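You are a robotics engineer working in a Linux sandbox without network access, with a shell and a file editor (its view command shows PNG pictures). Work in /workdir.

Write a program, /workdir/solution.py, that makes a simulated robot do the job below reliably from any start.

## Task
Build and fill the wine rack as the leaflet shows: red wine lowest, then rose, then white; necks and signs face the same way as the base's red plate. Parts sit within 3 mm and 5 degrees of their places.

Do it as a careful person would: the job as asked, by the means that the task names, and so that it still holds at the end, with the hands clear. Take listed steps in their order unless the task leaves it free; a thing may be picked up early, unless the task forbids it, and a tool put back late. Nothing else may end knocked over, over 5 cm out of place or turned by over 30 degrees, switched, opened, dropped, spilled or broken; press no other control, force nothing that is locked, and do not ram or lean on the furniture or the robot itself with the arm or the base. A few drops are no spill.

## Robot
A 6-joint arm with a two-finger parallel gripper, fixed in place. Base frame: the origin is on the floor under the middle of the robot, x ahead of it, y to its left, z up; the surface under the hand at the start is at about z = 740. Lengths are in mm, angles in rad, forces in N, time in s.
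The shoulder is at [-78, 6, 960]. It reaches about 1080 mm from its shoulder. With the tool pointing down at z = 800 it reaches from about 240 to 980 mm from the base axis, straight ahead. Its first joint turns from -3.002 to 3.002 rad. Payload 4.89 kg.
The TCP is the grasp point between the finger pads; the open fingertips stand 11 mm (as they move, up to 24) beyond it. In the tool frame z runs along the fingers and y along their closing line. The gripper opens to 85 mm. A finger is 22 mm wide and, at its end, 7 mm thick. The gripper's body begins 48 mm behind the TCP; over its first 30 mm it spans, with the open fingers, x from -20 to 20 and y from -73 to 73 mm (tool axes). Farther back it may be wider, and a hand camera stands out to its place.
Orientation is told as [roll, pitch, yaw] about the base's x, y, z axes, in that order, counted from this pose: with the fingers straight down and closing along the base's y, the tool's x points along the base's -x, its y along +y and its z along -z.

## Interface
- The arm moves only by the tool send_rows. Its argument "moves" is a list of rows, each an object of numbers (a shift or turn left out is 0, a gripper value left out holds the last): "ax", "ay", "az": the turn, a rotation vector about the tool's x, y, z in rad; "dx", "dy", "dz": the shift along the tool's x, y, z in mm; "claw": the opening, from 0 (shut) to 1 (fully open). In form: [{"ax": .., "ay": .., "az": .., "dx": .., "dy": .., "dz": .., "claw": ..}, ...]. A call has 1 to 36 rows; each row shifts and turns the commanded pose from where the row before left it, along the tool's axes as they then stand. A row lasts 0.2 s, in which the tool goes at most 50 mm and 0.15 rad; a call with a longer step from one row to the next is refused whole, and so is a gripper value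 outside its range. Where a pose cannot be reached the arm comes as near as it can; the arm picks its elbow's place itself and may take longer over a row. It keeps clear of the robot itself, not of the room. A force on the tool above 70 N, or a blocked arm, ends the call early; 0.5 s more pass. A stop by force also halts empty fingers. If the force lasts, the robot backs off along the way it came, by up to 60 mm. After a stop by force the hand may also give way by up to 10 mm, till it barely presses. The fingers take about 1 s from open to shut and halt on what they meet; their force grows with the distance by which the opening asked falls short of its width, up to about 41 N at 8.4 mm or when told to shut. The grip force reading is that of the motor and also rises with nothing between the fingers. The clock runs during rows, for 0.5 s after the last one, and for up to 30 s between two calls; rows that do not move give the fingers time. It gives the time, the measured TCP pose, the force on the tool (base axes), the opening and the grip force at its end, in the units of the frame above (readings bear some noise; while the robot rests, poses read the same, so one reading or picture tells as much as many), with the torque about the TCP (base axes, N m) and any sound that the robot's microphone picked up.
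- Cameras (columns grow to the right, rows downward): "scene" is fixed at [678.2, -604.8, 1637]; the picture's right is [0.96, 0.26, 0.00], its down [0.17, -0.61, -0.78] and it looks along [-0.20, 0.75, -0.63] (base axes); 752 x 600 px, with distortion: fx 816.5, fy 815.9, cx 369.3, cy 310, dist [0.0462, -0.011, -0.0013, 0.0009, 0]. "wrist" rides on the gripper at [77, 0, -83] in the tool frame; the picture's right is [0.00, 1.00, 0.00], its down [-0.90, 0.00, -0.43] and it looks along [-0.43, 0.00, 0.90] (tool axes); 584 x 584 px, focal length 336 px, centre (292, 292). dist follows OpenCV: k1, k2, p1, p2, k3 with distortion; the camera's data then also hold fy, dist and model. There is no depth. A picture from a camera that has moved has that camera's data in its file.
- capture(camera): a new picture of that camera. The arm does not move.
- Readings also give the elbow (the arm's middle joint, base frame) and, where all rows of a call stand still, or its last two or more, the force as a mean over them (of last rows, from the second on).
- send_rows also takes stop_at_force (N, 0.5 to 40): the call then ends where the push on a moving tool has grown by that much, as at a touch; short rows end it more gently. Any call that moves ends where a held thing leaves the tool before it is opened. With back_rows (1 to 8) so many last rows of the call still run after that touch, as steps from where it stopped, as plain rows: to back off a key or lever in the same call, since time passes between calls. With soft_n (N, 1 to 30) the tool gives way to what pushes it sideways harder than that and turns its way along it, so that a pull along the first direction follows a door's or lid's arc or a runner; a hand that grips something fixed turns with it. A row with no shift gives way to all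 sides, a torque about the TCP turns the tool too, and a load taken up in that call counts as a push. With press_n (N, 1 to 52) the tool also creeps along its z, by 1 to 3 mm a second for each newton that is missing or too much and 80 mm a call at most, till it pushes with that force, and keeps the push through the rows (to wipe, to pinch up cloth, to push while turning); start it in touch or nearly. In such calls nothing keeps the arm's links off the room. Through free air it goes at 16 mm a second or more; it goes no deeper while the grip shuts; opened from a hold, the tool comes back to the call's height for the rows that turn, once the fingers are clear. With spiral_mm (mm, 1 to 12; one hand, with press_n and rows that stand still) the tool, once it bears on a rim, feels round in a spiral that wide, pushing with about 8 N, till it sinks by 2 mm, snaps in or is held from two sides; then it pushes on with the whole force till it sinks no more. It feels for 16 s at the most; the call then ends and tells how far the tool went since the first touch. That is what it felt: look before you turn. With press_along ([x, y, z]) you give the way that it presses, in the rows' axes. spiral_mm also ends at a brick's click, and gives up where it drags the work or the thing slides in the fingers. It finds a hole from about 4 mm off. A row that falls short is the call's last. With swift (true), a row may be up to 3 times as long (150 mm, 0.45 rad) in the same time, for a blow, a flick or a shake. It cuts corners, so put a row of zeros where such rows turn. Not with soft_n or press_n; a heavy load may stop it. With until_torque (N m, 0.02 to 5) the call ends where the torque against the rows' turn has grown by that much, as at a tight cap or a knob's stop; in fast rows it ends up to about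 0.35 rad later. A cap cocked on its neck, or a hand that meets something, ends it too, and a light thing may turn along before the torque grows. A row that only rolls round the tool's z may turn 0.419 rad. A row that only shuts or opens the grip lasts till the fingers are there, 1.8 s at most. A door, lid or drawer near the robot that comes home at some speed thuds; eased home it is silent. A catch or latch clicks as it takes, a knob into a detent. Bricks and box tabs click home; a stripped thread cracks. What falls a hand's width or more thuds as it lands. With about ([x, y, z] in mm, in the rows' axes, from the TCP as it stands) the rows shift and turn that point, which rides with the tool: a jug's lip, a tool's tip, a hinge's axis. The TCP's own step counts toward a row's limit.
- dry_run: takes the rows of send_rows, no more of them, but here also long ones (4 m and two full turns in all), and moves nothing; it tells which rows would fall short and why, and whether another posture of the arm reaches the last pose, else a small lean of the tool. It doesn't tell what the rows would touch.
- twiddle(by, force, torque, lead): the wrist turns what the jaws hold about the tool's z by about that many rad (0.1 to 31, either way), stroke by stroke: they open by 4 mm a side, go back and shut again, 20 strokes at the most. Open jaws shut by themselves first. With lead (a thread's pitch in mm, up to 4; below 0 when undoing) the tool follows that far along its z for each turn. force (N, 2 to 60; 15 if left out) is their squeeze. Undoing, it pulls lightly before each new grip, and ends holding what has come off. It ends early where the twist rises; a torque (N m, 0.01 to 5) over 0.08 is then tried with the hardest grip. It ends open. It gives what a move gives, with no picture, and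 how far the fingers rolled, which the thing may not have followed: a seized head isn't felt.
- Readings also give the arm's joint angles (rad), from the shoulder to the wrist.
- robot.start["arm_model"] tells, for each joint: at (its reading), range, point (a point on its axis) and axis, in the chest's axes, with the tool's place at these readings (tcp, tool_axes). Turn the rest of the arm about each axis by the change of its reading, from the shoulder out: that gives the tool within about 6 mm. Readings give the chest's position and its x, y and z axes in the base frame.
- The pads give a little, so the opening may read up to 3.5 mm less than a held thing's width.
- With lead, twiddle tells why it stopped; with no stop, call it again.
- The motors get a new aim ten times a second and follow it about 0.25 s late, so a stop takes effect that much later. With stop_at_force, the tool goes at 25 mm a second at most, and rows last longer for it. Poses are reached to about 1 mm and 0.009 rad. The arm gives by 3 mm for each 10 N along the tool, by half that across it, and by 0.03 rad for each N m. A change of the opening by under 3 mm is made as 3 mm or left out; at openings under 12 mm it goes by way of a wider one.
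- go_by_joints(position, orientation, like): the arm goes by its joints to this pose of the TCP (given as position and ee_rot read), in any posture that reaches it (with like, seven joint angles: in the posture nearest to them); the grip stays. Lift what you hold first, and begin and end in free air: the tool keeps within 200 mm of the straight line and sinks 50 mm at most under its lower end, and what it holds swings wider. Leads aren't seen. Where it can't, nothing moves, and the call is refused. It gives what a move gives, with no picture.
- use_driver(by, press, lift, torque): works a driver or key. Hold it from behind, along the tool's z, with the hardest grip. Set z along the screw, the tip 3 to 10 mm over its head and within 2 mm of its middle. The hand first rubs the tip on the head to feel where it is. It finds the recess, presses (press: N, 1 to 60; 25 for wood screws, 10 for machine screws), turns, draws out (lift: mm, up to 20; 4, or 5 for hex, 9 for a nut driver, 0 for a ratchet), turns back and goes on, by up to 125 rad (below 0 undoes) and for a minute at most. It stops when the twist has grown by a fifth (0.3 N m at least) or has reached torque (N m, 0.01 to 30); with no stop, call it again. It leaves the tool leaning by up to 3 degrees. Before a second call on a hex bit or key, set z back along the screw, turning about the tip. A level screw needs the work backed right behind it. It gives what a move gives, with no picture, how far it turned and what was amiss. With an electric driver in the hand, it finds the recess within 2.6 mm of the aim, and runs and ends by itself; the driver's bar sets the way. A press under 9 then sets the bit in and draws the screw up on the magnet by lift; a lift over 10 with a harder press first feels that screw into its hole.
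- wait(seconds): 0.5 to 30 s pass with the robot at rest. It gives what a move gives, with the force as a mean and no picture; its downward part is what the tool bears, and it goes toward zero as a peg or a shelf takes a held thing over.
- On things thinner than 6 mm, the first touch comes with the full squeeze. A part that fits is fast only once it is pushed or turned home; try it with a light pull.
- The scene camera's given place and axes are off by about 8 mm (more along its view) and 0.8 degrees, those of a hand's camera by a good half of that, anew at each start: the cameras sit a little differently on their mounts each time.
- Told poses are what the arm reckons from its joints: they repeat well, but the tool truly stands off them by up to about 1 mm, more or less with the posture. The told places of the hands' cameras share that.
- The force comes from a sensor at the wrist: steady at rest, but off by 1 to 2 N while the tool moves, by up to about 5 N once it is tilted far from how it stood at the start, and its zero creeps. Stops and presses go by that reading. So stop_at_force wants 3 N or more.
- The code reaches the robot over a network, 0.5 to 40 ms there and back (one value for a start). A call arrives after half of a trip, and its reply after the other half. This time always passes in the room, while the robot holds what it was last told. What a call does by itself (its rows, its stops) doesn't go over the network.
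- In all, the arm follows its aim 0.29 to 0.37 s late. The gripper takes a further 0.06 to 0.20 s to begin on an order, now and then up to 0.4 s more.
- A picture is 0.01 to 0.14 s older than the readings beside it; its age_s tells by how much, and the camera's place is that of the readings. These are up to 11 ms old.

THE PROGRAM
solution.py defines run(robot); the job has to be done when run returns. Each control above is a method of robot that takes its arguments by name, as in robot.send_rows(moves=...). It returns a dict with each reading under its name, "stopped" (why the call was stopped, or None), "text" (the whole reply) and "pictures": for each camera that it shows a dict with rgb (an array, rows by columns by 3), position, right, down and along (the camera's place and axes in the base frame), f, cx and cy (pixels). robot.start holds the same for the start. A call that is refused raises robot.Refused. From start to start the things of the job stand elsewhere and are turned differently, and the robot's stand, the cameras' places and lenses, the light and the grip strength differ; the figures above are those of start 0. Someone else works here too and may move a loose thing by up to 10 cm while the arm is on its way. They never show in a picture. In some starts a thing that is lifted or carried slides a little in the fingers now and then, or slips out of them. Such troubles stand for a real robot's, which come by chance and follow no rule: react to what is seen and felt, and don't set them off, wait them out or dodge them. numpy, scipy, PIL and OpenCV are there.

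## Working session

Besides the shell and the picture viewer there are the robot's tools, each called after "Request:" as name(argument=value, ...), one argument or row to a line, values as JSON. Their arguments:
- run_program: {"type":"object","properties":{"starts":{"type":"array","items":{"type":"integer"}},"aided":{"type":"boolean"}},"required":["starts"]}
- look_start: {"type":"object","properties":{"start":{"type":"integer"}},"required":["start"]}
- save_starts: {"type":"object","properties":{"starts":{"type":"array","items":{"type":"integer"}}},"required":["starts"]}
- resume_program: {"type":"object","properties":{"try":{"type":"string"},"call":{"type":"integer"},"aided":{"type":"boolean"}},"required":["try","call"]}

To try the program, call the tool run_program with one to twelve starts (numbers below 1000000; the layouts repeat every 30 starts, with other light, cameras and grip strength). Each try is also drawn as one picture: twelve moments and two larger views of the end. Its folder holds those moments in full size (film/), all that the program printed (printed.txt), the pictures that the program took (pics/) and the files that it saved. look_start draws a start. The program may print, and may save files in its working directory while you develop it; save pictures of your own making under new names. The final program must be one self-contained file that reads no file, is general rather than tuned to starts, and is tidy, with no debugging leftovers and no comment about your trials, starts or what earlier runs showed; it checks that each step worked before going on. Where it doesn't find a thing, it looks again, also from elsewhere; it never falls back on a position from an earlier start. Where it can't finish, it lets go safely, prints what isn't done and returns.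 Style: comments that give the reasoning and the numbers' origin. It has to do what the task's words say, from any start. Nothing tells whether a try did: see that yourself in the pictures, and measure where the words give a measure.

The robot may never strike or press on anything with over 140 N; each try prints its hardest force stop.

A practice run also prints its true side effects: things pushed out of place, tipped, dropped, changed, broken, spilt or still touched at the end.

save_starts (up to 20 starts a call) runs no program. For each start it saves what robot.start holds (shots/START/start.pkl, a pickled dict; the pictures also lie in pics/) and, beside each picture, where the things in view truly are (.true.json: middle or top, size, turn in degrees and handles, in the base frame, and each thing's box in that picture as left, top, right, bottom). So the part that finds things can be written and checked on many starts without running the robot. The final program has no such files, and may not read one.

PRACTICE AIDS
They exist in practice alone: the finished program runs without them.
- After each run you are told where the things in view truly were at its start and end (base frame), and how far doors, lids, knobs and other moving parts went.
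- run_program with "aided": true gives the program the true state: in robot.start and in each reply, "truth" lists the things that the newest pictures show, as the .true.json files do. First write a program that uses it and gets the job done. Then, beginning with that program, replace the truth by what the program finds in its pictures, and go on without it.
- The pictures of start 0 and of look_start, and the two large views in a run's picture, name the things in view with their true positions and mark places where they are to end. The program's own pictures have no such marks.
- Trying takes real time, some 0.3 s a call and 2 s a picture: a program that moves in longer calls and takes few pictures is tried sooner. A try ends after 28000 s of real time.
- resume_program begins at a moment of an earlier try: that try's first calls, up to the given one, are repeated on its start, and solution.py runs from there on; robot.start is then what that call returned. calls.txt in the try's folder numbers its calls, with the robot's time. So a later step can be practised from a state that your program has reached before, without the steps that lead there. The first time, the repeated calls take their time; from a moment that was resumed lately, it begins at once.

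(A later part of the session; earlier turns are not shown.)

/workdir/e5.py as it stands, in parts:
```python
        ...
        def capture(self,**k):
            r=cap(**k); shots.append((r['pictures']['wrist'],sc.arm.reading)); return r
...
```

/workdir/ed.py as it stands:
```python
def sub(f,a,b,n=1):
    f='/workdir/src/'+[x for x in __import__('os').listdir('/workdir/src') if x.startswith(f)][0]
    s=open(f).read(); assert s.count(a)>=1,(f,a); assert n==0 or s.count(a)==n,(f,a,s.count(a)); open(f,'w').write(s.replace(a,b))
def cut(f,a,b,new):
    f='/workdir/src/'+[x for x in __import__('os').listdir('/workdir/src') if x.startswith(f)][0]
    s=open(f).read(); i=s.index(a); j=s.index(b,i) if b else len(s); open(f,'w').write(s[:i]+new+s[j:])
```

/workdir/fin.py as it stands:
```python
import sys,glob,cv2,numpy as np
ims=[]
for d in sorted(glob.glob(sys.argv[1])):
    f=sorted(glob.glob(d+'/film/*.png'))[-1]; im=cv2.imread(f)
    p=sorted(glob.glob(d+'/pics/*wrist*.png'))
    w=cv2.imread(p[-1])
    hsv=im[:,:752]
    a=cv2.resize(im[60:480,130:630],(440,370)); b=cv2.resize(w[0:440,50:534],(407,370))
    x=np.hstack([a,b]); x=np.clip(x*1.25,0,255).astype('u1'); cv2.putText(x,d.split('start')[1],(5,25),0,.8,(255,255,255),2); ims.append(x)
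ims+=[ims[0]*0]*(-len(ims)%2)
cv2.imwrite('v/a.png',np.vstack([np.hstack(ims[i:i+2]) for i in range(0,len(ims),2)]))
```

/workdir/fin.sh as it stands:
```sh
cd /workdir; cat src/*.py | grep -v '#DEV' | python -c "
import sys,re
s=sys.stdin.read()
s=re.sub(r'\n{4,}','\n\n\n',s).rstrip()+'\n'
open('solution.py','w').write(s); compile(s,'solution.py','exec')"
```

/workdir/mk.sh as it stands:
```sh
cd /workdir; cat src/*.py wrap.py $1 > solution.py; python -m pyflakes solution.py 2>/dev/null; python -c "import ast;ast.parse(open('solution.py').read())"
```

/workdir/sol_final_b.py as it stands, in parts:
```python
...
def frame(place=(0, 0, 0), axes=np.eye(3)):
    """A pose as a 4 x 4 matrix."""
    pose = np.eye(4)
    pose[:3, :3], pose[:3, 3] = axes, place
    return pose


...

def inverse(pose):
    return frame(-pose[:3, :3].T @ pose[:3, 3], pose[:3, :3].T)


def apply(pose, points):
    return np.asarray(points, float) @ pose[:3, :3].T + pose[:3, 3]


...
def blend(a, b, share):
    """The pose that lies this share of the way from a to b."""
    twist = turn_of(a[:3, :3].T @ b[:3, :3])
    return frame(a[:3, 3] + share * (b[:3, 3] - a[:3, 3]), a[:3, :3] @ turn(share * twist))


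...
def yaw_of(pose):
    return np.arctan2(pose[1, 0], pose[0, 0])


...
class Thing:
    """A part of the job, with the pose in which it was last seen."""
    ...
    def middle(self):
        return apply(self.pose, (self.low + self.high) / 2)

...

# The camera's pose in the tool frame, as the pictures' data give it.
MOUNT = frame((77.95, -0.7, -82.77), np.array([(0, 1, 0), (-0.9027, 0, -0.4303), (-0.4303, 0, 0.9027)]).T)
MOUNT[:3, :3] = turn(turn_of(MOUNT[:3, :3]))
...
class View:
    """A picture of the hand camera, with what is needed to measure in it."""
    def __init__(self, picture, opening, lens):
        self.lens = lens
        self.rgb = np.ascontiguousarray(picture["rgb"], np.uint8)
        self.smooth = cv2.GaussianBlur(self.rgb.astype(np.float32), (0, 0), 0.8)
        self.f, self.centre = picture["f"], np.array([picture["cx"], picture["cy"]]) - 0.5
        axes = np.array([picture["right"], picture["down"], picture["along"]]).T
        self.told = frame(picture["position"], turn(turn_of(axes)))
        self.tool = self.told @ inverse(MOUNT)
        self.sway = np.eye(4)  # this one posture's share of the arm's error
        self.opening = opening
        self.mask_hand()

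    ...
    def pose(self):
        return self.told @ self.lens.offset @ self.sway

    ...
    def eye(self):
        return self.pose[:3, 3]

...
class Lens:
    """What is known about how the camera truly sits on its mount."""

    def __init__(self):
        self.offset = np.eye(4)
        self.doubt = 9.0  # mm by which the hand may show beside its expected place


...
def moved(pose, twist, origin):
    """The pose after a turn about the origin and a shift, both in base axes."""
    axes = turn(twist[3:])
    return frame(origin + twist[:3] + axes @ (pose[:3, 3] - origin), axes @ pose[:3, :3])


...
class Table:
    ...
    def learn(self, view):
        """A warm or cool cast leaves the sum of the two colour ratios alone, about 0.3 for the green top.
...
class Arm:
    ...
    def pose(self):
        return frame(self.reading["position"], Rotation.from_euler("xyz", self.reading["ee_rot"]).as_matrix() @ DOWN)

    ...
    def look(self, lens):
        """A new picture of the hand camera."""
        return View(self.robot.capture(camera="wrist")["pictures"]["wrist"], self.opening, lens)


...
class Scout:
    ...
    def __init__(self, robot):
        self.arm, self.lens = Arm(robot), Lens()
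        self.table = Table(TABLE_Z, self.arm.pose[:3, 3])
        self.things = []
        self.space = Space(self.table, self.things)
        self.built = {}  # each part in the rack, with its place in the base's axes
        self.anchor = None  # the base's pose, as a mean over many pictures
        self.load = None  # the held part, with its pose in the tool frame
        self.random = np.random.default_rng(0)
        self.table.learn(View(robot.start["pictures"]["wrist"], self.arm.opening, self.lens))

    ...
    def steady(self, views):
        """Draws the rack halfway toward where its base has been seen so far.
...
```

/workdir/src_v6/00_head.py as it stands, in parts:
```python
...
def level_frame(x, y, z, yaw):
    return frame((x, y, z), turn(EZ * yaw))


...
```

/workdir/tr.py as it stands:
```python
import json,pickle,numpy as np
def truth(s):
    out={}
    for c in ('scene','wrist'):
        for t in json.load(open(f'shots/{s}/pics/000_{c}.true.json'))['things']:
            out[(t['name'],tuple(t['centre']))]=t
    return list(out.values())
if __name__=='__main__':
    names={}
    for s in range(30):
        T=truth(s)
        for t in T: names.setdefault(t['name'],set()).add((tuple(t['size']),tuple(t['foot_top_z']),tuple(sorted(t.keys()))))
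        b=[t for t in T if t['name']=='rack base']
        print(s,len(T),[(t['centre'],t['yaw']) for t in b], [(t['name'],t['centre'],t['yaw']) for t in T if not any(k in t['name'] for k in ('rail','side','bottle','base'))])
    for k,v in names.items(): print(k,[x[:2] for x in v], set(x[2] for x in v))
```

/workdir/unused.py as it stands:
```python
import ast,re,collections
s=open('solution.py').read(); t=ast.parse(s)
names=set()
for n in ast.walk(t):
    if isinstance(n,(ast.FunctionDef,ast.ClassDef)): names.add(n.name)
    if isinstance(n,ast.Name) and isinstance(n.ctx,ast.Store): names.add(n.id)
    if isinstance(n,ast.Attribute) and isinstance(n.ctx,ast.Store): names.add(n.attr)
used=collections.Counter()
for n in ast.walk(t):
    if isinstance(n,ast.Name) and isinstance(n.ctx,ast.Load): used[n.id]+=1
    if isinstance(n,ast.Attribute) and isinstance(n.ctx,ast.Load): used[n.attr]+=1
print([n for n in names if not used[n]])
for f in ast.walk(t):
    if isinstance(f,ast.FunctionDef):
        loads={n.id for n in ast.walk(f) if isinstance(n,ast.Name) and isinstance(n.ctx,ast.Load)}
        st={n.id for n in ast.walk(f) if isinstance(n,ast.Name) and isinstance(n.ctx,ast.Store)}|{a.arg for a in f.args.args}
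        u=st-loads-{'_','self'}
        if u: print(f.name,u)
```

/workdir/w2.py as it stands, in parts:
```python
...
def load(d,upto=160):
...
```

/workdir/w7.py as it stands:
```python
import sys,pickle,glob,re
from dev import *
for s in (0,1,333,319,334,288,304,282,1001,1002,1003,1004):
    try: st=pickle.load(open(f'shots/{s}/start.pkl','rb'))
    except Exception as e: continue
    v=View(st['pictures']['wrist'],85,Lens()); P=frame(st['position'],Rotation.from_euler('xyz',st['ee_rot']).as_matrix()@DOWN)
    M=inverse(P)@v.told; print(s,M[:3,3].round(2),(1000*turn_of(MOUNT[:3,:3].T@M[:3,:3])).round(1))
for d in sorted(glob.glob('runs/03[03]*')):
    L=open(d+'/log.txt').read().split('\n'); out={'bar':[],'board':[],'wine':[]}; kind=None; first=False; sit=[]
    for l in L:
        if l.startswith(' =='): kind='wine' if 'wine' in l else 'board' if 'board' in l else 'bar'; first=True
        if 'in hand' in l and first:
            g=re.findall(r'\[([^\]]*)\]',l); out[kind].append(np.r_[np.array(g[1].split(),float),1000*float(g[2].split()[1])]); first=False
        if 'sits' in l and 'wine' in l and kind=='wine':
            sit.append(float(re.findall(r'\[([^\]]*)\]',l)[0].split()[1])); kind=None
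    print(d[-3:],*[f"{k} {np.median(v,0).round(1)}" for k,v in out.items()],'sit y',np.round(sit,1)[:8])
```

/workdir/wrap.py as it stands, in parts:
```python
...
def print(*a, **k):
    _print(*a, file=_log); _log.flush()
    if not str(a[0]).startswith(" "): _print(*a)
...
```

```bash
cd /workdir && cp -r src src_v6b && cat > /tmp/e.py <<'E'
import sys; sys.path.insert(0,'/workdir')
from ed import *
sub('30','''# The camera's pose in the tool frame, as the pictures' data give it.
MOUNT =''','''# The camera's usual pose in the tool frame, as the pictures' data give it.
MOUNT =''')
sub('30','self.tool = self.told @ inverse(MOUNT)','self.tool = self.told @ inverse(lens.mount)')
sub('30','''    """What is known about how the camera truly sits on its mount."""

    def __init__(self):
        self.offset = np.eye(4)
        self.doubt = 9.0  # mm by which the hand may show beside its expected place
''','''    """What is known about how the camera sits on the hand."""

    def __init__(self):
        self.mount, self.places = MOUNT, []  # as it is told
        self.offset = np.eye(4)  # from there to where it truly is
        self.doubt = 9.0  # mm by which the hand may show beside its expected place

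    def view(self, picture, tool, opening):
        """Takes in a picture, with the hand's readings beside it.

        The told place on the hand differs by some mm from robot to robot, which is more than
        a notch forgives; the median over all pictures frees it from the readings' noise.
        """
        self.places.append(apply(inverse(tool), picture["position"]))
        self.mount = frame(np.median(self.places, 0), MOUNT[:3, :3])
        return View(picture, opening, self)
''')
sub('60','return View(self.robot.capture(camera="wrist")["pictures"]["wrist"], self.opening, lens)','return lens.view(self.robot.capture(camera="wrist")["pictures"]["wrist"], self.pose, self.opening)')
sub('80','self.table.learn(View(robot.start["pictures"]["wrist"], self.arm.opening, self.lens))','self.table.learn(self.lens.view(robot.start["pictures"]["wrist"], self.arm.pose, self.arm.opening))')
E
python /tmp/e.py && awk '/^  # [0-9]+$/{n=$2} /==|down|pushed|sits|Setback|locate base|found|does not|slipped|anchor|seat/{print n": "$0}' runs/033_start333/log.txt | tail -112 | cut -c1-110
```

```text
828:    locate base 16 [  0.68 779.  ] [0.416 0.001]
828:    anchor [ 0.25  0.25 -0.  ] 2
828:    sits white wine True [ 0.4  -1.14 -0.  ] 0.001
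828:    sits white wine True [0.84 2.26 0.  ] 0.001
828:  == 16 side board False t 1691 cost 22.12 0.83 [1. 0. 0.]
840:    down [0.17 0.17 2.86] [-4.1  0.1 -1.4]
846:  == 16 side board True t 1737 cost 6.14 4.14 [0. 0. 1.]
857:    locate base 17 [  0.56 371.  ] [0.654 0.   ]
859:    locate base 17 [  0.57 402.  ] [0.185 0.003]
859:    down [-0.34  0.62  2.78] [ 1.2 -1.1  2.1]
859:    pushed [-0.14  0.42  1.58] [-0.7  0.9 21.1]
867:    locate base 17 [  0.68 749.  ] [0.784 0.002]
867:    anchor [ 0.37 -0.12  0.  ] 20
867:    seat 1.7
867:    sits side board True [ 0.09 -0.67  0.  ] 0.004
867:    sits white wine True [ 0.84 -1.14 -0.  ] 0.007
867:    sits white wine True [-0.1   1.63  0.  ] 0.007
867:  == 17 side board False t 1783 cost 20.0 0.0 [1. 0. 0.]
871: Setback: the arm was stopped: stopped in row 7: the held thing left the tool; the commanded pose is now t
871: The side board has slipped out.
887:    found side board [733. 111. 748.] [ 0. -1.  0.] True
887:  == 17 side board False t 1822 cost 20.0 0.0 [1. 0. 0.]
891: Setback: the arm was stopped: stopped in row 11: the held thing left the tool; the commanded pose is now 
891: The side board has slipped out.
908:    found side board [735. 111. 748.] [0. 1. 0.] True
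908:  == 17 side board False t 1863 cost 20.0 0.0 [1. 0. 0.]
920:    down [-0.85 -0.53 -1.44] [ 1.2 -2.   3. ]
926:  == 17 side board True t 1906 cost 5.65 3.14 [0. 0. 1.]
937:    locate base 18 [  0.67 204.  ] [0.277 0.001]
939:    locate base 18 [  0.62 223.  ] [0.542 0.005]
939:    down [ 0.86 -0.08 -1.23] [ 1.7 -2.5  2.1]
945:    locate base 18 [  0.63 790.  ] [0.898 0.005]
945:    anchor [ 0.87 -0.24  0.  ] 20
945:    seat 0.4
945:    sits side board True [ 0.19 -0.09 -0.  ] 0.01
945:    sits side board True [ 1.39 -2.69  0.  ] 0.007
945: The side board does not sit well.
945:    sits white wine True [ 0.18  0.09 -0.  ] 0.014
945:    sits white wine True [1.13 2.79 0.  ] 0.002
945: The white wine does not sit well.
945:  == 16 side board False t 1946 cost 2.76 0.0 [0. 0. 1.]
955:    locate base 17 [  0.48 310.  ] [1.393 0.005]
957:    down [0.73 0.14 0.58] [-1.7 -0.4  1.2]
963:  == 16 white wine True t 1985 cost 4.28 0 [-0.  1. -0.]
973:    locate base 17 [  0.48 552.  ] [0.636 0.006]
975:    locate base 17 [  0.59 488.  ] [0.754 0.001]
975:    down [-0.62 -0.57  1.71] [-1.4 -0.9 -1.3]
981:    locate base 17 [  0.48 698.  ] [1.034 0.001]
981:    anchor [-0.08 -1.08  0.  ] 0
981:    sits white wine True [0.4  1.04 0.  ] 0.025
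981:    sits side board True [-1.36 -0.37  0.  ] 0.011
981:    sits white wine True [ 1.59 -2.04 -0.  ] 0.027
981:  == 17 side board True t 2019 cost 3.9 0.0 [0. 0. 1.]
983:    locate base 18 [  0.27 205.  ] [1.963 0.001]
983: Setback: the base is not where it was.
993:    locate base 18 [   0.34 3003.  ] [0.943 0.001]
993:    locate base 18 [   0.34 3003.  ] [0.943 0.001]
993:    sits white wine True [0.85 0.63 0.  ] 0.001
993:    sits side board True [-1.12 -0.21  0.  ] 0.002
993:    sits white wine True [ 1.83 -2.98 -0.  ] 0.001
993: The white wine does not sit well.
993:    found white wine [508. 511. 967.] [0.04 1.   0.02] False
1035:    locate base 17 [   0.28 3596.  ] [0.327 0.002]
1035:    locate base 17 [   0.34 3607.  ] [0.827 0.003]
1035:    sits white wine False [0.85 0.63 0.  ] 0.0
1035: The white wine does not sit well.
1035:    sits side board False [-1.12 -0.21  0.  ] 0.0
1035: The side board does not sit well.
1035:    sits dark rail False [-0.23  0.19 -0.  ] 0.0
1035: The dark rail does not sit well.
1035:    sits oak rail False [-0.09  0.13 -0.  ] 0.0
1035: The oak rail does not sit well.
1035:    sits side board False [0.19 0.9  0.  ] 0.0
1035: The side board does not sit well.
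1035:    sits rose wine True [ 0.29 12.96  0.  ] 0.003
1035: The rose wine does not sit well.
1035:    sits side board True [2.5  1.35 0.  ] 0.03
1035: The side board does not sit well.
1035:    sits rose wine False [1.34 0.82 0.  ] 0.0
1035: The rose wine does not sit well.
1035:    sits dark rail True [-0.44  0.83 -0.  ] 0.002
1035:    sits oak rail False [ 1.38  0.06 -0.  ] 0.0
1035: The oak rail does not sit well.
1035:    found side board [478. 468. 976.] [-0. -0.  1.] False
1035:    found white wine [562. 570. 969.] [-0.05 -1.    0.  ] False
1075:    locate base 8 [   0.29 1982.  ] [0.606 0.005]
1075:    locate base 8 [   0.29 1982.  ] [0.606 0.005]
1075:    sits dark rail False [-0.44  0.83 -0.  ] 0.0
1075: The dark rail does not sit well.
1075:    sits side board False [-0.52 -0.62  0.  ] 0.0
1075: The side board does not sit well.
1075:    sits red wine False [-0.5   1.91  0.  ] 0.0
1075: The red wine does not sit well.
1075:    sits side board False [ 0.09 -0.54  0.  ] 0.0
1075: The side board does not sit well.
1075:    sits red wine False [1.08 1.75 0.  ] 0.0
1075: The red wine does not sit well.
1075:    sits dark rail True [-1.47 -0.17 -0.  ] 0.002
1075:    sits oak rail False [-0.42 -0.15 -0.  ] 0.0
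1075: The oak rail does not sit well.
1075:  == 1 side board False t 2211 cost 0.5 0.0 [0. 0. 1.]
1077:    locate base 2 [  0.23 199.  ] [1.475 0.   ]
1077: Setback: the base is not where it was.
1087:    locate base 2 [   0.27 1201.  ] [0.91  0.002]
1087:    locate base 2 [   0.22 1119.  ] [1.746 0.002]
1087:    sits dark rail False [-1.47 -0.17 -0.  ] 0.0
1087: The dark rail does not sit well.
1087:    locate base 1 [  0.26 735.  ] [0.651 0.016]
1087:    found red sign [397. 753. 757.] [ 0. -0.  1.] True
1199:    found base [538. 537. 758.] [0. 0. 1.] True
1235:    locate base 1 [   0.44 1671.  ] [0.154 0.   ]
1235: Stopped, as the base was not found. Not done: everything.
```

View /workdir/runs/033_start333/film.png

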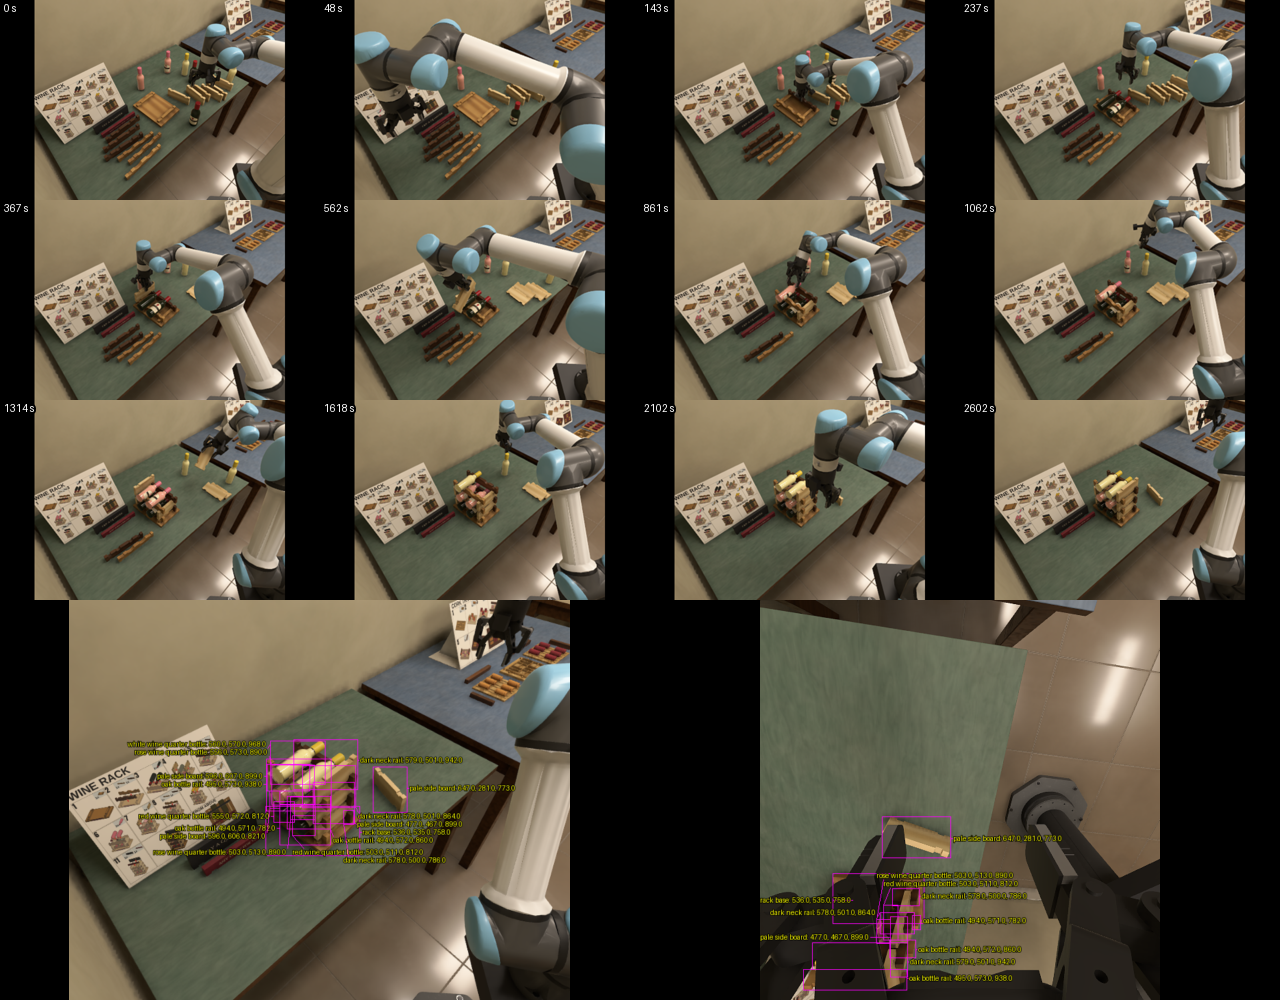

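```bash
cd /workdir && cat > w9.py <<'E'
import sys,pickle,numpy as np
for d in sys.argv[1:]:
    f=open(d+'/rec.pkl','rb'); last=0; out=[]
    while True:
        try: r=pickle.load(f)
        except EOFError: break
        st=r['state']
        if not st: continue
        for k,P,b,fa in st['things']:
            if k=='base':
                e=np.abs(P[:3,:3].T@P[:3,:3]-np.eye(3)).max()
                if e>2*last+1e-15: out.append(f"{r['n']}:{e:.0e}"); last=e
    print(d[-3:],' '.join(out))
E
python w9.py runs/033_start333 runs/033_start334 runs/030_start304; grep -c anchor runs/033_start333/log.txt; grep -n "inverse(" src/*.py | wc -l; python - <<'E'
import timeit
exec(open('/workdir/src/00_head.py').read())
P=level_frame(1,2,3,.4)
print(timeit.timeit(lambda:inverse(P),number=20000)/.02, timeit.timeit(lambda:np.linalg.inv(P),number=20000)/.02)
E
```

```text
333 59:2e-15 90:5e-15 96:1e-14 114:4e-14 222:1e-13 240:4e-13 381:1e-12 399:4e-12 417:1e-11 436:3e-11 454:1e-10 472:3e-10 490:9e-10 508:3e-09 526:8e-09 544:2e-08 562:7e-08 580:2e-07 632:6e-07 650:2e-06 721:6e-06 739:2e-05 757:5e-05 775:2e-04 793:5e-04 811:1e-03 829:4e-03 868:1e-02 946:4e-02 982:1e-01
334 52:4e-15 70:1e-14 107:4e-14 163:1e-13 181:3e-13 199:1e-12 218:3e-12 236:9e-12 255:3e-11 273:8e-11 292:2e-10 310:7e-10 328:2e-09 426:7e-09 444:2e-08 463:6e-08 500:2e-07 520:5e-07 600:2e-06 628:5e-06 667:1e-05
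304 71:2e-15 108:7e-15 163:2e-14 181:7e-14 199:2e-13 237:6e-13 256:2e-12 275:6e-12 295:2e-11 313:5e-11 331:2e-10 408:5e-10 446:1e-09 465:4e-09 506:1e-08 526:4e-08 544:1e-07 562:3e-07 605:1e-06
30
23
4.558744300084072 3.858828749798704
```

```bash
cd /workdir && cat > /tmp/e.py <<'E'
import sys; sys.path.insert(0,'/workdir')
from ed import *
sub('00','''def inverse(pose):
    return frame(-pose[:3, :3].T @ pose[:3, 3], pose[:3, :3].T)
''','''def inverse(pose):
    """The true inverse: with the transpose, rounding errors would triple each time a pose is corrected by itself."""
    return np.linalg.inv(pose)
''')
E
python /tmp/e.py && cp -r src src_v7 && sh mk.sh && python - <<'E'
from dev import *
# the correction of steady(), 500 times over
P=level_frame(536,535,740,.87); A=P.copy(); rng=np.random.default_rng(0)
for i in range(500):
    P=moved(P,rng.normal(0,1,6)*[.5,.5,0,0,0,.002],P[:3,3]); A=blend(A,P,.3); P=blend(P,A,.5)@inverse(P)@P
print(np.abs(P[:3,:3].T@P[:3,:3]-np.eye(3)).max())
E
```

```text
5.824534545518599e-15
```

Request:
run_program(
  starts=[333,319,1004,18],
  aided=false,
)

```text
start 333: the program ran to its end; ended at 886 s after 406 calls; force stops 0; side effects: none; picture: runs/035_start333/film.png
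truly, at the start (base frame, mm): rack base middle [536.0, 536.0, 758.0], turned 50.0 degrees; dark neck rail middle [248.0, 691.0, 762.0], turned -48.0 degrees; oak bottle rail middle [170.0, 579.0, 758.0], turned -42.0 degrees; red wine quarter bottle middle [430.0, 303.0, 834.0], turned -126.0 degrees; red wine quarter bottle middle [813.0, 282.0, 834.0], turned -34.0 degrees; pale side board middle [625.0, 388.0, 773.0], turned 58.0 degrees; pale side board middle [644.0, 275.0, 773.0], turned 39.0 degrees; dark neck rail middle [300.0, 713.0, 762.0], turned -45.0 degrees; oak bottle rail middle [244.0, 577.0, 758.0], turned -41.0 degrees; rose wine quarter bottle middle [924.0, 465.0, 834.0], turned -117.0 degrees; rose wine quarter bottle middle [725.0, 652.0, 834.0], turned 133.0 degrees; pale side board middle [674.0, 240.0, 773.0], turned 42.0 degrees; pale side board middle [669.0, 165.0, 773.0], turned 48.0 degrees; dark neck rail middle [362.0, 717.0, 762.0], turned -43.0 degrees; oak bottle rail middle [254.0, 629.0, 758.0], turned -45.0 degrees; white wine quarter bottle middle [816.0, 10.0, 834.0], turned 108.0 degrees
truly, at the end (base frame, mm): rack base middle [536.0, 536.0, 758.0], turned 50.0 degrees; dark neck rail middle [580.0, 502.0, 942.0], turned -130.0 degrees; oak bottle rail middle [494.0, 572.0, 782.0], turned -130.0 degrees; red wine quarter bottle middle [556.0, 572.0, 812.0], turned 50.0 degrees; red wine quarter bottle middle [505.0, 511.0, 812.0], turned -130.0 degrees; pale side board middle [478.0, 466.0, 821.0], turned 140.0 degrees; pale side board middle [596.0, 607.0, 821.0], turned -40.0 degrees; dark neck rail middle [579.0, 502.0, 864.0], turned -130.0 degrees; oak bottle rail middle [495.0, 572.0, 860.0], turned -130.0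 degrees; rose wine quarter bottle middle [557.0, 573.0, 890.0], turned -130.0 degrees; rose wine quarter bottle middle [504.0, 512.0, 890.0], turned 50.0 degrees; pale side board middle [596.0, 607.0, 899.0], turned 140.0 degrees; pale side board middle [597.0, 608.0, 977.0], turned -40.0 degrees; dark neck rail middle [579.0, 500.0, 786.0], turned -130.0 degrees; oak bottle rail middle [495.0, 572.0, 938.0], turned -130.0 degrees; white wine quarter bottle middle [557.0, 573.0, 968.0], turned 50.0 degrees
SHORT [ 0.58  0.69  1.41  2.1   1.57 -0.29] [] [6.66 0.  ]
SHORT [0.68 0.86 0.98 1.83 1.58 1.38] [] [7.05 0.  ]
The rack is built and filled.
real s 697 cpu 79

start 319: the program ran to its end; ended at 967 s after 452 calls; force stops 0; side effects: none; picture: runs/035_start319/film.png
truly, at the start (base frame, mm): rack base middle [417.0, 445.0, 758.0], turned -45.0 degrees; dark neck rail middle [171.0, 625.0, 762.0], turned -45.0 degrees; oak bottle rail middle [250.0, 373.0, 758.0], turned 150.0 degrees; red wine quarter bottle middle [789.0, 505.0, 834.0], turned 174.0 degrees; red wine quarter bottle middle [913.0, 316.0, 834.0], turned -160.0 degrees; pale side board middle [467.0, 256.0, 773.0], turned 40.0 degrees; pale side board middle [498.0, 223.0, 773.0], turned 41.0 degrees; dark neck rail middle [206.0, 664.0, 762.0], turned -54.0 degrees; oak bottle rail middle [82.0, 597.0, 758.0], turned 140.0 degrees; rose wine quarter bottle middle [668.0, -7.0, 834.0], turned 74.0 degrees; rose wine quarter bottle middle [609.0, 355.0, 834.0], turned -38.0 degrees; pale side board middle [568.0, 217.0, 773.0], turned 47.0 degrees; pale side board middle [560.0, 127.0, 773.0], turned 47.0 degrees; dark neck rail middle [551.0, 598.0, 762.0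], turned 131.0 degrees; oak bottle rail middle [148.0, 593.0, 758.0], turned -45.0 degrees; white wine quarter bottle middle [698.0, 205.0, 834.0], turned 77.0 degrees
truly, at the end (base frame, mm): rack base middle [417.0, 445.0, 758.0], turned -45.0 degrees; dark neck rail middle [379.0, 406.0, 942.0], turned -45.0 degrees; oak bottle rail middle [456.0, 484.0, 782.0], turned -45.0 degrees; red wine quarter bottle middle [395.0, 480.0, 812.0], turned 135.0 degrees; red wine quarter bottle middle [452.0, 423.0, 812.0], turned 135.0 degrees; pale side board middle [353.0, 511.0, 899.0], turned 45.0 degrees; pale side board middle [483.0, 381.0, 899.0], turned 45.0 degrees; dark neck rail middle [379.0, 407.0, 864.0], turned -45.0 degrees; oak bottle rail middle [456.0, 484.0, 860.0], turned 135.0 degrees; rose wine quarter bottle middle [395.0, 479.0, 890.0], turned -45.0 degrees; rose wine quarter bottle middle [453.0, 424.0, 890.0], turned -45.0 degrees; pale side board middle [483.0, 381.0, 821.0], turned 45.0 degrees; pale side board middle [352.0, 511.0, 977.0], turned 45.0 degrees; dark neck rail middle [379.0, 406.0, 786.0], turned 135.0 degrees; oak bottle rail middle [457.0, 485.0, 938.0], turned -45.0 degrees; white wine quarter bottle middle [452.0, 424.0, 968.0], turned -44.0 degrees
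The red wine does not sit well.
The red wine does not sit well.
SHORT [ 0.5   0.32  1.87  2.19  1.57 -0.3 ] [] [7.3 0. ]
SHORT [0.82 0.26 1.73 2.01 1.57 0.03] [] [6.92 0.  ]
The rack is built and filled.
real s 751 cpu 88

start 1004: the program ran to its end; ended at 1155 s after 507 calls; force stops 0; side effects: none; picture: runs/035_start1004/film.png
truly, at the start (base frame, mm): rack base middle [364.0, 500.0, 758.0], turned -38.0 degrees; dark neck rail middle [179.0, 697.0, 762.0], turned -49.0 degrees; oak bottle rail middle [96.0, 564.0, 758.0], turned -48.0 degrees; red wine quarter bottle middle [674.0, 648.0, 834.0], turned -85.0 degrees; red wine quarter bottle middle [726.0, 265.0, 834.0], turned -15.0 degrees; pale side board middle [491.0, 352.0, 773.0], turned 59.0 degrees; pale side board middle [491.0, 273.0, 773.0], turned 48.0 degrees; dark neck rail middle [185.0, 752.0, 762.0], turned 136.0 degrees; oak bottle rail middle [94.0, 648.0, 758.0], turned -49.0 degrees; rose wine quarter bottle middle [641.0, 401.0, 834.0], turned -176.0 degrees; rose wine quarter bottle middle [420.0, 689.0, 834.0], turned -22.0 degrees; pale side board middle [546.0, 256.0, 773.0], turned 53.0 degrees; pale side board middle [598.0, 238.0, 773.0], turned 43.0 degrees; dark neck rail middle [245.0, 762.0, 762.0], turned -45.0 degrees; oak bottle rail middle [139.0, 675.0, 758.0], turned -43.0 degrees; white wine quarter bottle middle [817.0, 422.0, 834.0], turned -169.0 degrees
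truly, at the end (base frame, mm): rack base middle [364.0, 500.0, 758.0], turned -38.0 degrees; dark neck rail middle [331.0, 457.0, 864.0], turned 142.0 degrees; oak bottle rail middle [398.0, 544.0, 860.0], turned 142.0 degrees; red wine quarter bottle middle [337.0, 531.0, 812.0], turned -38.0 degrees; red wine quarter bottle middle [402.0, 483.0, 812.0], turned 142.0 degrees; pale side board middle [437.0, 444.0, 821.0], turned 52.0 degrees; pale side board middle [292.0, 557.0, 899.0], turned 52.0 degrees; dark neck rail middle [331.0, 457.0, 942.0], turned 142.0 degrees; oak bottle rail middle [398.0, 544.0, 782.0], turned 142.0 degrees; rose wine quarter bottle middle [338.0, 531.0, 890.0], turned -38.0 degrees; rose wine quarter bottle middle [401.0, 482.0, 890.0], turned -38.0 degrees; pale side board middle [292.0, 557.0, 821.0], turned 52.0 degrees; pale side board middle [437.0, 444.0, 899.0], turned 52.0 degrees; dark neck rail middle [331.0, 457.0, 786.0], turned 142.0 degrees; oak bottle rail middle [399.0, 544.0, 938.0], turned 142.0 degrees; white wine quarter bottle middle [401.0, 482.0, 968.0], turned -38.0 degrees
Setback: the arm was stopped: stopped in row 6: the held thing left the tool; the commanded pose is now the measured one.
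The dark rail has slipped out.
Setback: the arm was stopped: stopped in row 9: the held thing left the tool; the commanded pose is now the measured one.
The side board has slipped out.
SHORT [0.96 0.31 1.66 1.96 1.57 0.04] [] [8.23 0.01]
The rack is built and filled.
real s 907 cpu 153

start 18: the program ran to its end; ended at 1067 s after 481 calls; force stops 0; side effects: none; picture: runs/035_start18/film.png
truly, at the start (base frame, mm): rack base middle [529.0, 496.0, 758.0], turned -30.0 degrees; dark neck rail middle [317.0, 718.0, 762.0], turned -46.0 degrees; oak bottle rail middle [229.0, 591.0, 758.0], turned -42.0 degrees; red wine quarter bottle middle [711.0, 395.0, 834.0], turned -42.0 degrees; red wine quarter bottle middle [860.0, 100.0, 834.0], turned 141.0 degrees; pale side board middle [603.0, 316.0, 773.0], turned 39.0 degrees; pale side board middle [623.0, 270.0, 773.0], turned 47.0 degrees; dark neck rail middle [348.0, 749.0, 762.0], turned -45.0 degrees; oak bottle rail middle [232.0, 647.0, 758.0], turned -47.0 degrees; rose wine quarter bottle middle [752.0, 607.0, 834.0], turned -70.0 degrees; rose wine quarter bottle middle [590.0, 686.0, 834.0], turned -164.0 degrees; pale side board middle [670.0, 260.0, 773.0], turned 41.0 degrees; pale side board middle [737.0, 248.0, 773.0], turned 39.0 degrees; dark neck rail middle [373.0, 783.0, 762.0], turned -43.0 degrees; oak bottle rail middle [272.0, 676.0, 758.0], turned -45.0 degrees; white wine quarter bottle middle [984.0, 446.0, 834.0], turned -146.0 degrees
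truly, at the end (base frame, mm): rack base middle [529.0, 496.0, 758.0], turned -30.0 degrees; dark neck rail middle [502.0, 448.0, 786.0], turned -29.0 degrees; oak bottle rail middle [556.0, 544.0, 938.0], turned 151.0 degrees; red wine quarter bottle middle [498.0, 522.0, 812.0], turned -30.0 degrees; red wine quarter bottle middle [569.0, 484.0, 812.0], turned -29.0 degrees; pale side board middle [449.0, 541.0, 899.0], turned 61.0 degrees; pale side board middle [449.0, 540.0, 977.0], turned 61.0 degrees; dark neck rail middle [503.0, 448.0, 864.0], turned 151.0 degrees; oak bottle rail middle [556.0, 544.0, 860.0], turned 151.0 degrees; rose wine quarter bottle middle [568.0, 483.0, 890.0], turned 150.0 degrees; rose wine quarter bottle middle [499.0, 523.0, 890.0], turned 151.0 degrees; pale side board middle [609.0, 451.0, 977.0], turned -119.0 degrees; pale side board middle [450.0, 541.0, 821.0], turned 61.0 degrees; dark neck rail middle [503.0, 448.0, 942.0], turned 151.0 degrees; oak bottle rail middle [556.0, 544.0, 782.0], turned 150.0 degrees; white wine quarter bottle middle [498.0, 522.0, 968.0], turned -29.0 degrees
The rose wine does not sit well.
The white wine does not sit well.
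The white wine does not sit well.
Setback: the arm was stopped: stopped in row 7: the held thing left the tool; the commanded pose is now the measured one.
The side board has slipped out.
The rack is built and filled.
real s 829 cpu 94
```

```bash
cd /workdir; sed -i "s#runs/03\[03\]\*#runs/035*#; s#^for s in (0,1,333.*#for s in ():#" w7.py && python w7.py; python w9.py runs/035_start18; grep -E "==|sits .*wine|not sit" runs/035_start18/log.txt | grep -B1 -A1 "not sit" | cut -c1-100; python fin.py 'runs/035*'
```

```text
004 bar [ 0.2  0.  -0.2 -1. ] board [0.2 0.1 0.5 1. ] wine [  0.    0.1  -0.5 -17.5] sit y [ 0.3  0.8 -0.5 -0.9  0.3 -0.1]
t18 bar [ 0.2  0.1 -0.3  0. ] board [0.1 0.1 0.3 1.5] wine [  0.5  -0.   -0.6 -31. ] sit y [-0.  -1.  -1.  -1.9  0.6  1.4 -0.2  1.4]
319 bar [-0.1  0.1  0.  -6.5] board [0.1 0.1 0.6 8. ] wine [  0.3   0.2  -0.8 -14. ] sit y [-2.3  0.4 -2.1  0.3 -1.2  0.4 -0.5  0.4]
333 bar [ 0.2  0.2  0.2 -2. ] board [0.4 0.2 0.4 2. ] wine [-0.5  0.2 -0.1 -7. ] sit y [-0.5 -0.6 -0.5  0.5  0.2  1.1]
t18 70:1e-15
   sits rose wine True [ 0.12 -1.91  0.  ] 0.003
The rose wine does not sit well.
   sits rose wine True [ 0.09 -0.96 -0.  ] 0.007
--
   sits white wine True [ 0.6   1.43 -0.  ] 0.001
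The white wine does not sit well.
 == 14 white wine True t 734 cost 0.84 0 [-0.  1. -0.]
--
   sits white wine True [0.52 1.43 0.  ] 0.002
The white wine does not sit well.
   sits white wine True [0.67 0.09 0.  ] 0.0
```

View /workdir/v/a.png

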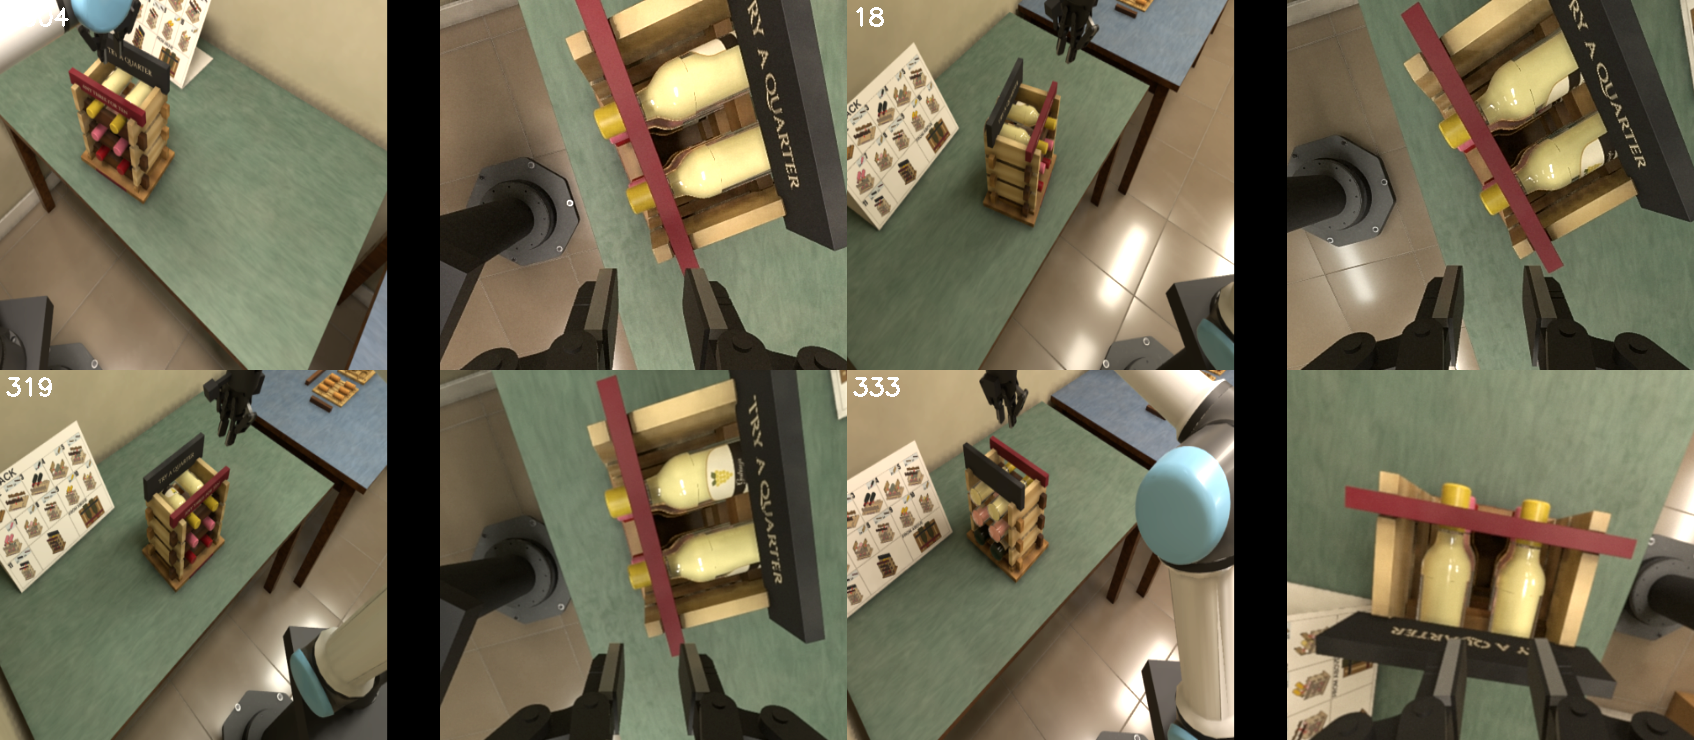

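```bash
cd /workdir && grep -E "==|sits|anchor" runs/035_start333/log.txt | awk '/==/{k=$0; getline a; getline b; print substr(k,1,22), "|", a, "|", b}' | cut -c1-140; grep sits runs/035_start333/log.txt | tail -8; python - <<'E'
import pickle
from dev import *
f=open('runs/035_start333/rec.pkl','rb')
while True:
    try: r=pickle.load(f)
    except EOFError: break
    st=r['state'] or st if 'st' in dir() else r['state']
B=[P for k,P,b,fa in st['things'] if k=='base'][0]; print(B[:3,3],np.degrees(yaw_of(B)))
for k,P,b,fa in st['things']:
    if b is not None: print(k,Thing(k,P).middle.round(1),(B[:3,:3].T@(Thing(k,P).middle-Thing(k,B@b).middle)).round(1))
E
```

```text
 == 0 oak rail True t  |    anchor [0. 0. 0.] 419 |    sits oak rail True [ 0.12  0.5  -0.  ] 0.002
 == 1 dark rail True t |    anchor [-0.05  0.07 -0.  ] 375 |    sits dark rail True [ 0.37 -0.33 -0.  ] 0.001
 == 2 red wine True t  |    anchor [ 0.29  0.06 -0.  ] 361 |    sits red wine True [ 0.53 -0.49 -0.  ] 0.003
 == 3 red wine True t  |    anchor [0.12 0.14 0.  ] 244 |    sits red wine True [ 0.4 -0.6 -0. ] 0.005
 == 4 side board True  |    anchor [ 0.28  0.13 -0.  ] 164 |    sits side board True [ 0.04 -0.15  0.  ] 0.001
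 == 5 side board True  |    anchor [0.19 0.16 0.  ] 97 |    sits side board True [-0.06 -0.08 -0.  ] 0.002
 == 6 oak rail True t  |    anchor [-0.04  0.38 -0.  ] 138 |    sits oak rail True [ 0.94 -0.36 -0.  ] 0.006
 == 7 dark rail True t |    anchor [-0.02  0.31 -0.  ] 128 |    sits dark rail True [ 0.72  0.47 -0.  ] 0.0
 == 8 rose wine True t |    anchor [ 0.61  0.26 -0.  ] 53 |    sits rose wine True [ 0.81 -0.49  0.  ] 0.004
 == 9 rose wine True t |    anchor [ 0.58 -0.04 -0.  ] 22 |    sits rose wine True [0.49 0.46 0.  ] 0.007
 == 10 side board True |    anchor [ 0.42  0.11 -0.  ] 32 |    sits side board True [ 0.17  0.62 -0.  ] 0.008
 == 11 side board True |    anchor [ 0.33 -0.1  -0.  ] 43 |    sits side board True [-0.06  0.14  0.  ] 0.001
 == 12 oak rail True t |    anchor [ 0.19 -0.15 -0.  ] 13 |    sits oak rail True [ 0.03 -0.34  0.  ] 0.0
 == 13 dark rail True  |    anchor [ 0.5  -0.15 -0.  ] 39 |    sits dark rail True [ 0.73  0.44 -0.  ] 0.003
 == 14 white wine True |    anchor [ 0.68  0.14 -0.  ] 1 |    sits white wine True [-0.05  0.19  0.  ] 0.005
 == 15 white wine True |    anchor [ 0.79 -0.18  0.  ] 2 |    sits white wine True [0.32 1.11 0.  ] 0.007
 == 16 side board True |    anchor [ 0.24 -0.22  0.  ] 19 |    sits side board True [ 0.6   0.05 -0.  ] 0.002
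 == 17 side board True |    anchor [-0.05 -0.74  0.  ] 20 |    sits side board True [ 0.83 -0.45  0.  ] 0.001
 == 18 black sign True |    anchor [ 0.42 -0.26  0.  ] 5 |    sits black sign True [-0.01  0.54 -0.  ] 0.003
 == 19 red sign True t |    anchor [ 0.13 -0.36  0.  ] 13 |    sits red sign True [-0.1  -0.27 -0.  ] 0.002
   sits white wine True [0.49 0.32 0.  ] 0.005
   sits side board True [ 0.83 -0.45  0.  ] 0.001
   sits side board True [ 0.8  -0.43 -0.  ] 0.001
   sits white wine True [ 0.8   1.89 -0.  ] 0.007
   sits white wine True [1.17 0.84 0.  ] 0.001
   sits black sign True [-0.01  0.54 -0.  ] 0.003
   sits red sign True [-0.1  -0.27 -0.  ] 0.002
   sits black sign True [-0.16  0.6  -0.  ] 0.003
[537.896 537.325 740.   ] 49.79749689030652
oak rail [495.9 572.9 782. ] [ 0.   0.1 -0. ]
dark rail [580.4 501.9 786. ] [ 0.4 -0.3 -0. ]
red wine [557.7 574.2 812. ] [ 1.   0.7 -0. ]
red wine [504.9 511.9 812. ] [-0.7  0.7 -0. ]
side board [597.6 607.5 821. ] [ 0.2 -0.3 -0. ]
side board [478.5 467.  821. ] [-0.1 -0.1 -0. ]
oak rail [496.3 573.1 860. ] [ 0.4 -0.1 -0. ]
dark rail [580.  502.7 864. ] [ 0.7  0.5 -0. ]
rose wine [558.9 573.1 890. ] [ 0.8 -0.9  0. ]
rose wine [506.2 512.8 890. ] [0.8 0.4 0. ]
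side board [596.9 608.1 899. ] [ 0.2  0.6 -0. ]
side board [478.4 467.1 899. ] [-0.1  0.1  0. ]
oak rail [496.5 572.6 938. ] [ 0.2 -0.6 -0. ]
dark rail [580.  502.7 942. ] [ 0.7  0.4 -0. ]
white wine [557.7 574.5 968. ] [1.2 0.8 0. ]
white wine [505.  513.8 968. ] [ 0.8  1.9 -0. ]
side board [598.1 607.9 977. ] [ 0.8 -0.4 -0. ]
side board [479.4 467.4 977. ] [ 0.8 -0.5  0. ]
black sign [ 495.3  573.1 1034. ] [-0.2  0.6 -0. ]
red sign [ 580.   501.6 1015. ] [-0.1 -0.3 -0. ]
```

```bash
cd /workdir && sh fin.sh && cp solution.py sol_final_c.py && md5sum solution.py && diff sol_final_b.py solution.py; grep -nE "open\(|pickle|truth|DEV|imwrite" solution.py; awk 'length>120' solution.py | wc -l; python unused.py 2>&1 | tail -3; ls runs | grep -E "start3(3[89]|4[0-9])$"
```

```text
ec6ec906486f6a892f9847ddbc4ec96e  solution.py
50c50,51
<     return frame(-pose[:3, :3].T @ pose[:3, 3], pose[:3, :3].T)
---
>     """The true inverse: with the transpose, rounding errors would triple each time a pose is corrected by itself."""
>     return np.linalg.inv(pose)
353c354
< # The camera's pose in the tool frame, as the pictures' data give it.
---
> # The camera's usual pose in the tool frame, as the pictures' data give it.
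393c394
<         self.tool = self.told @ inverse(MOUNT)
---
>         self.tool = self.told @ inverse(lens.mount)
456c457
<     """What is known about how the camera truly sits on its mount."""
---
>     """What is known about how the camera sits on the hand."""
459c460,461
<         self.offset = np.eye(4)
---
>         self.mount, self.places = MOUNT, []  # as it is told
>         self.offset = np.eye(4)  # from there to where it truly is
461a464,473
>     def view(self, picture, tool, opening):
>         """Takes in a picture, with the hand's readings beside it.
> 
>         The told place on the hand differs by some mm from robot to robot, which is more than
>         a notch forgives; the median over all pictures frees it from the readings' noise.
>         """
>         self.places.append(apply(inverse(tool), picture["position"]))
>         self.mount = frame(np.median(self.places, 0), MOUNT[:3, :3])
>         return View(picture, opening, self)
> 
1274c1286
<         return View(self.robot.capture(camera="wrist")["pictures"]["wrist"], self.opening, lens)
---
>         return lens.view(self.robot.capture(camera="wrist")["pictures"]["wrist"], self.pose, self.opening)
1484c1496
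<         self.table.learn(View(robot.start["pictures"]["wrist"], self.arm.opening, self.lens))
---
>         self.table.learn(self.lens.view(robot.start["pictures"]["wrist"], self.arm.pose, self.arm.opening))
0
['_']
```

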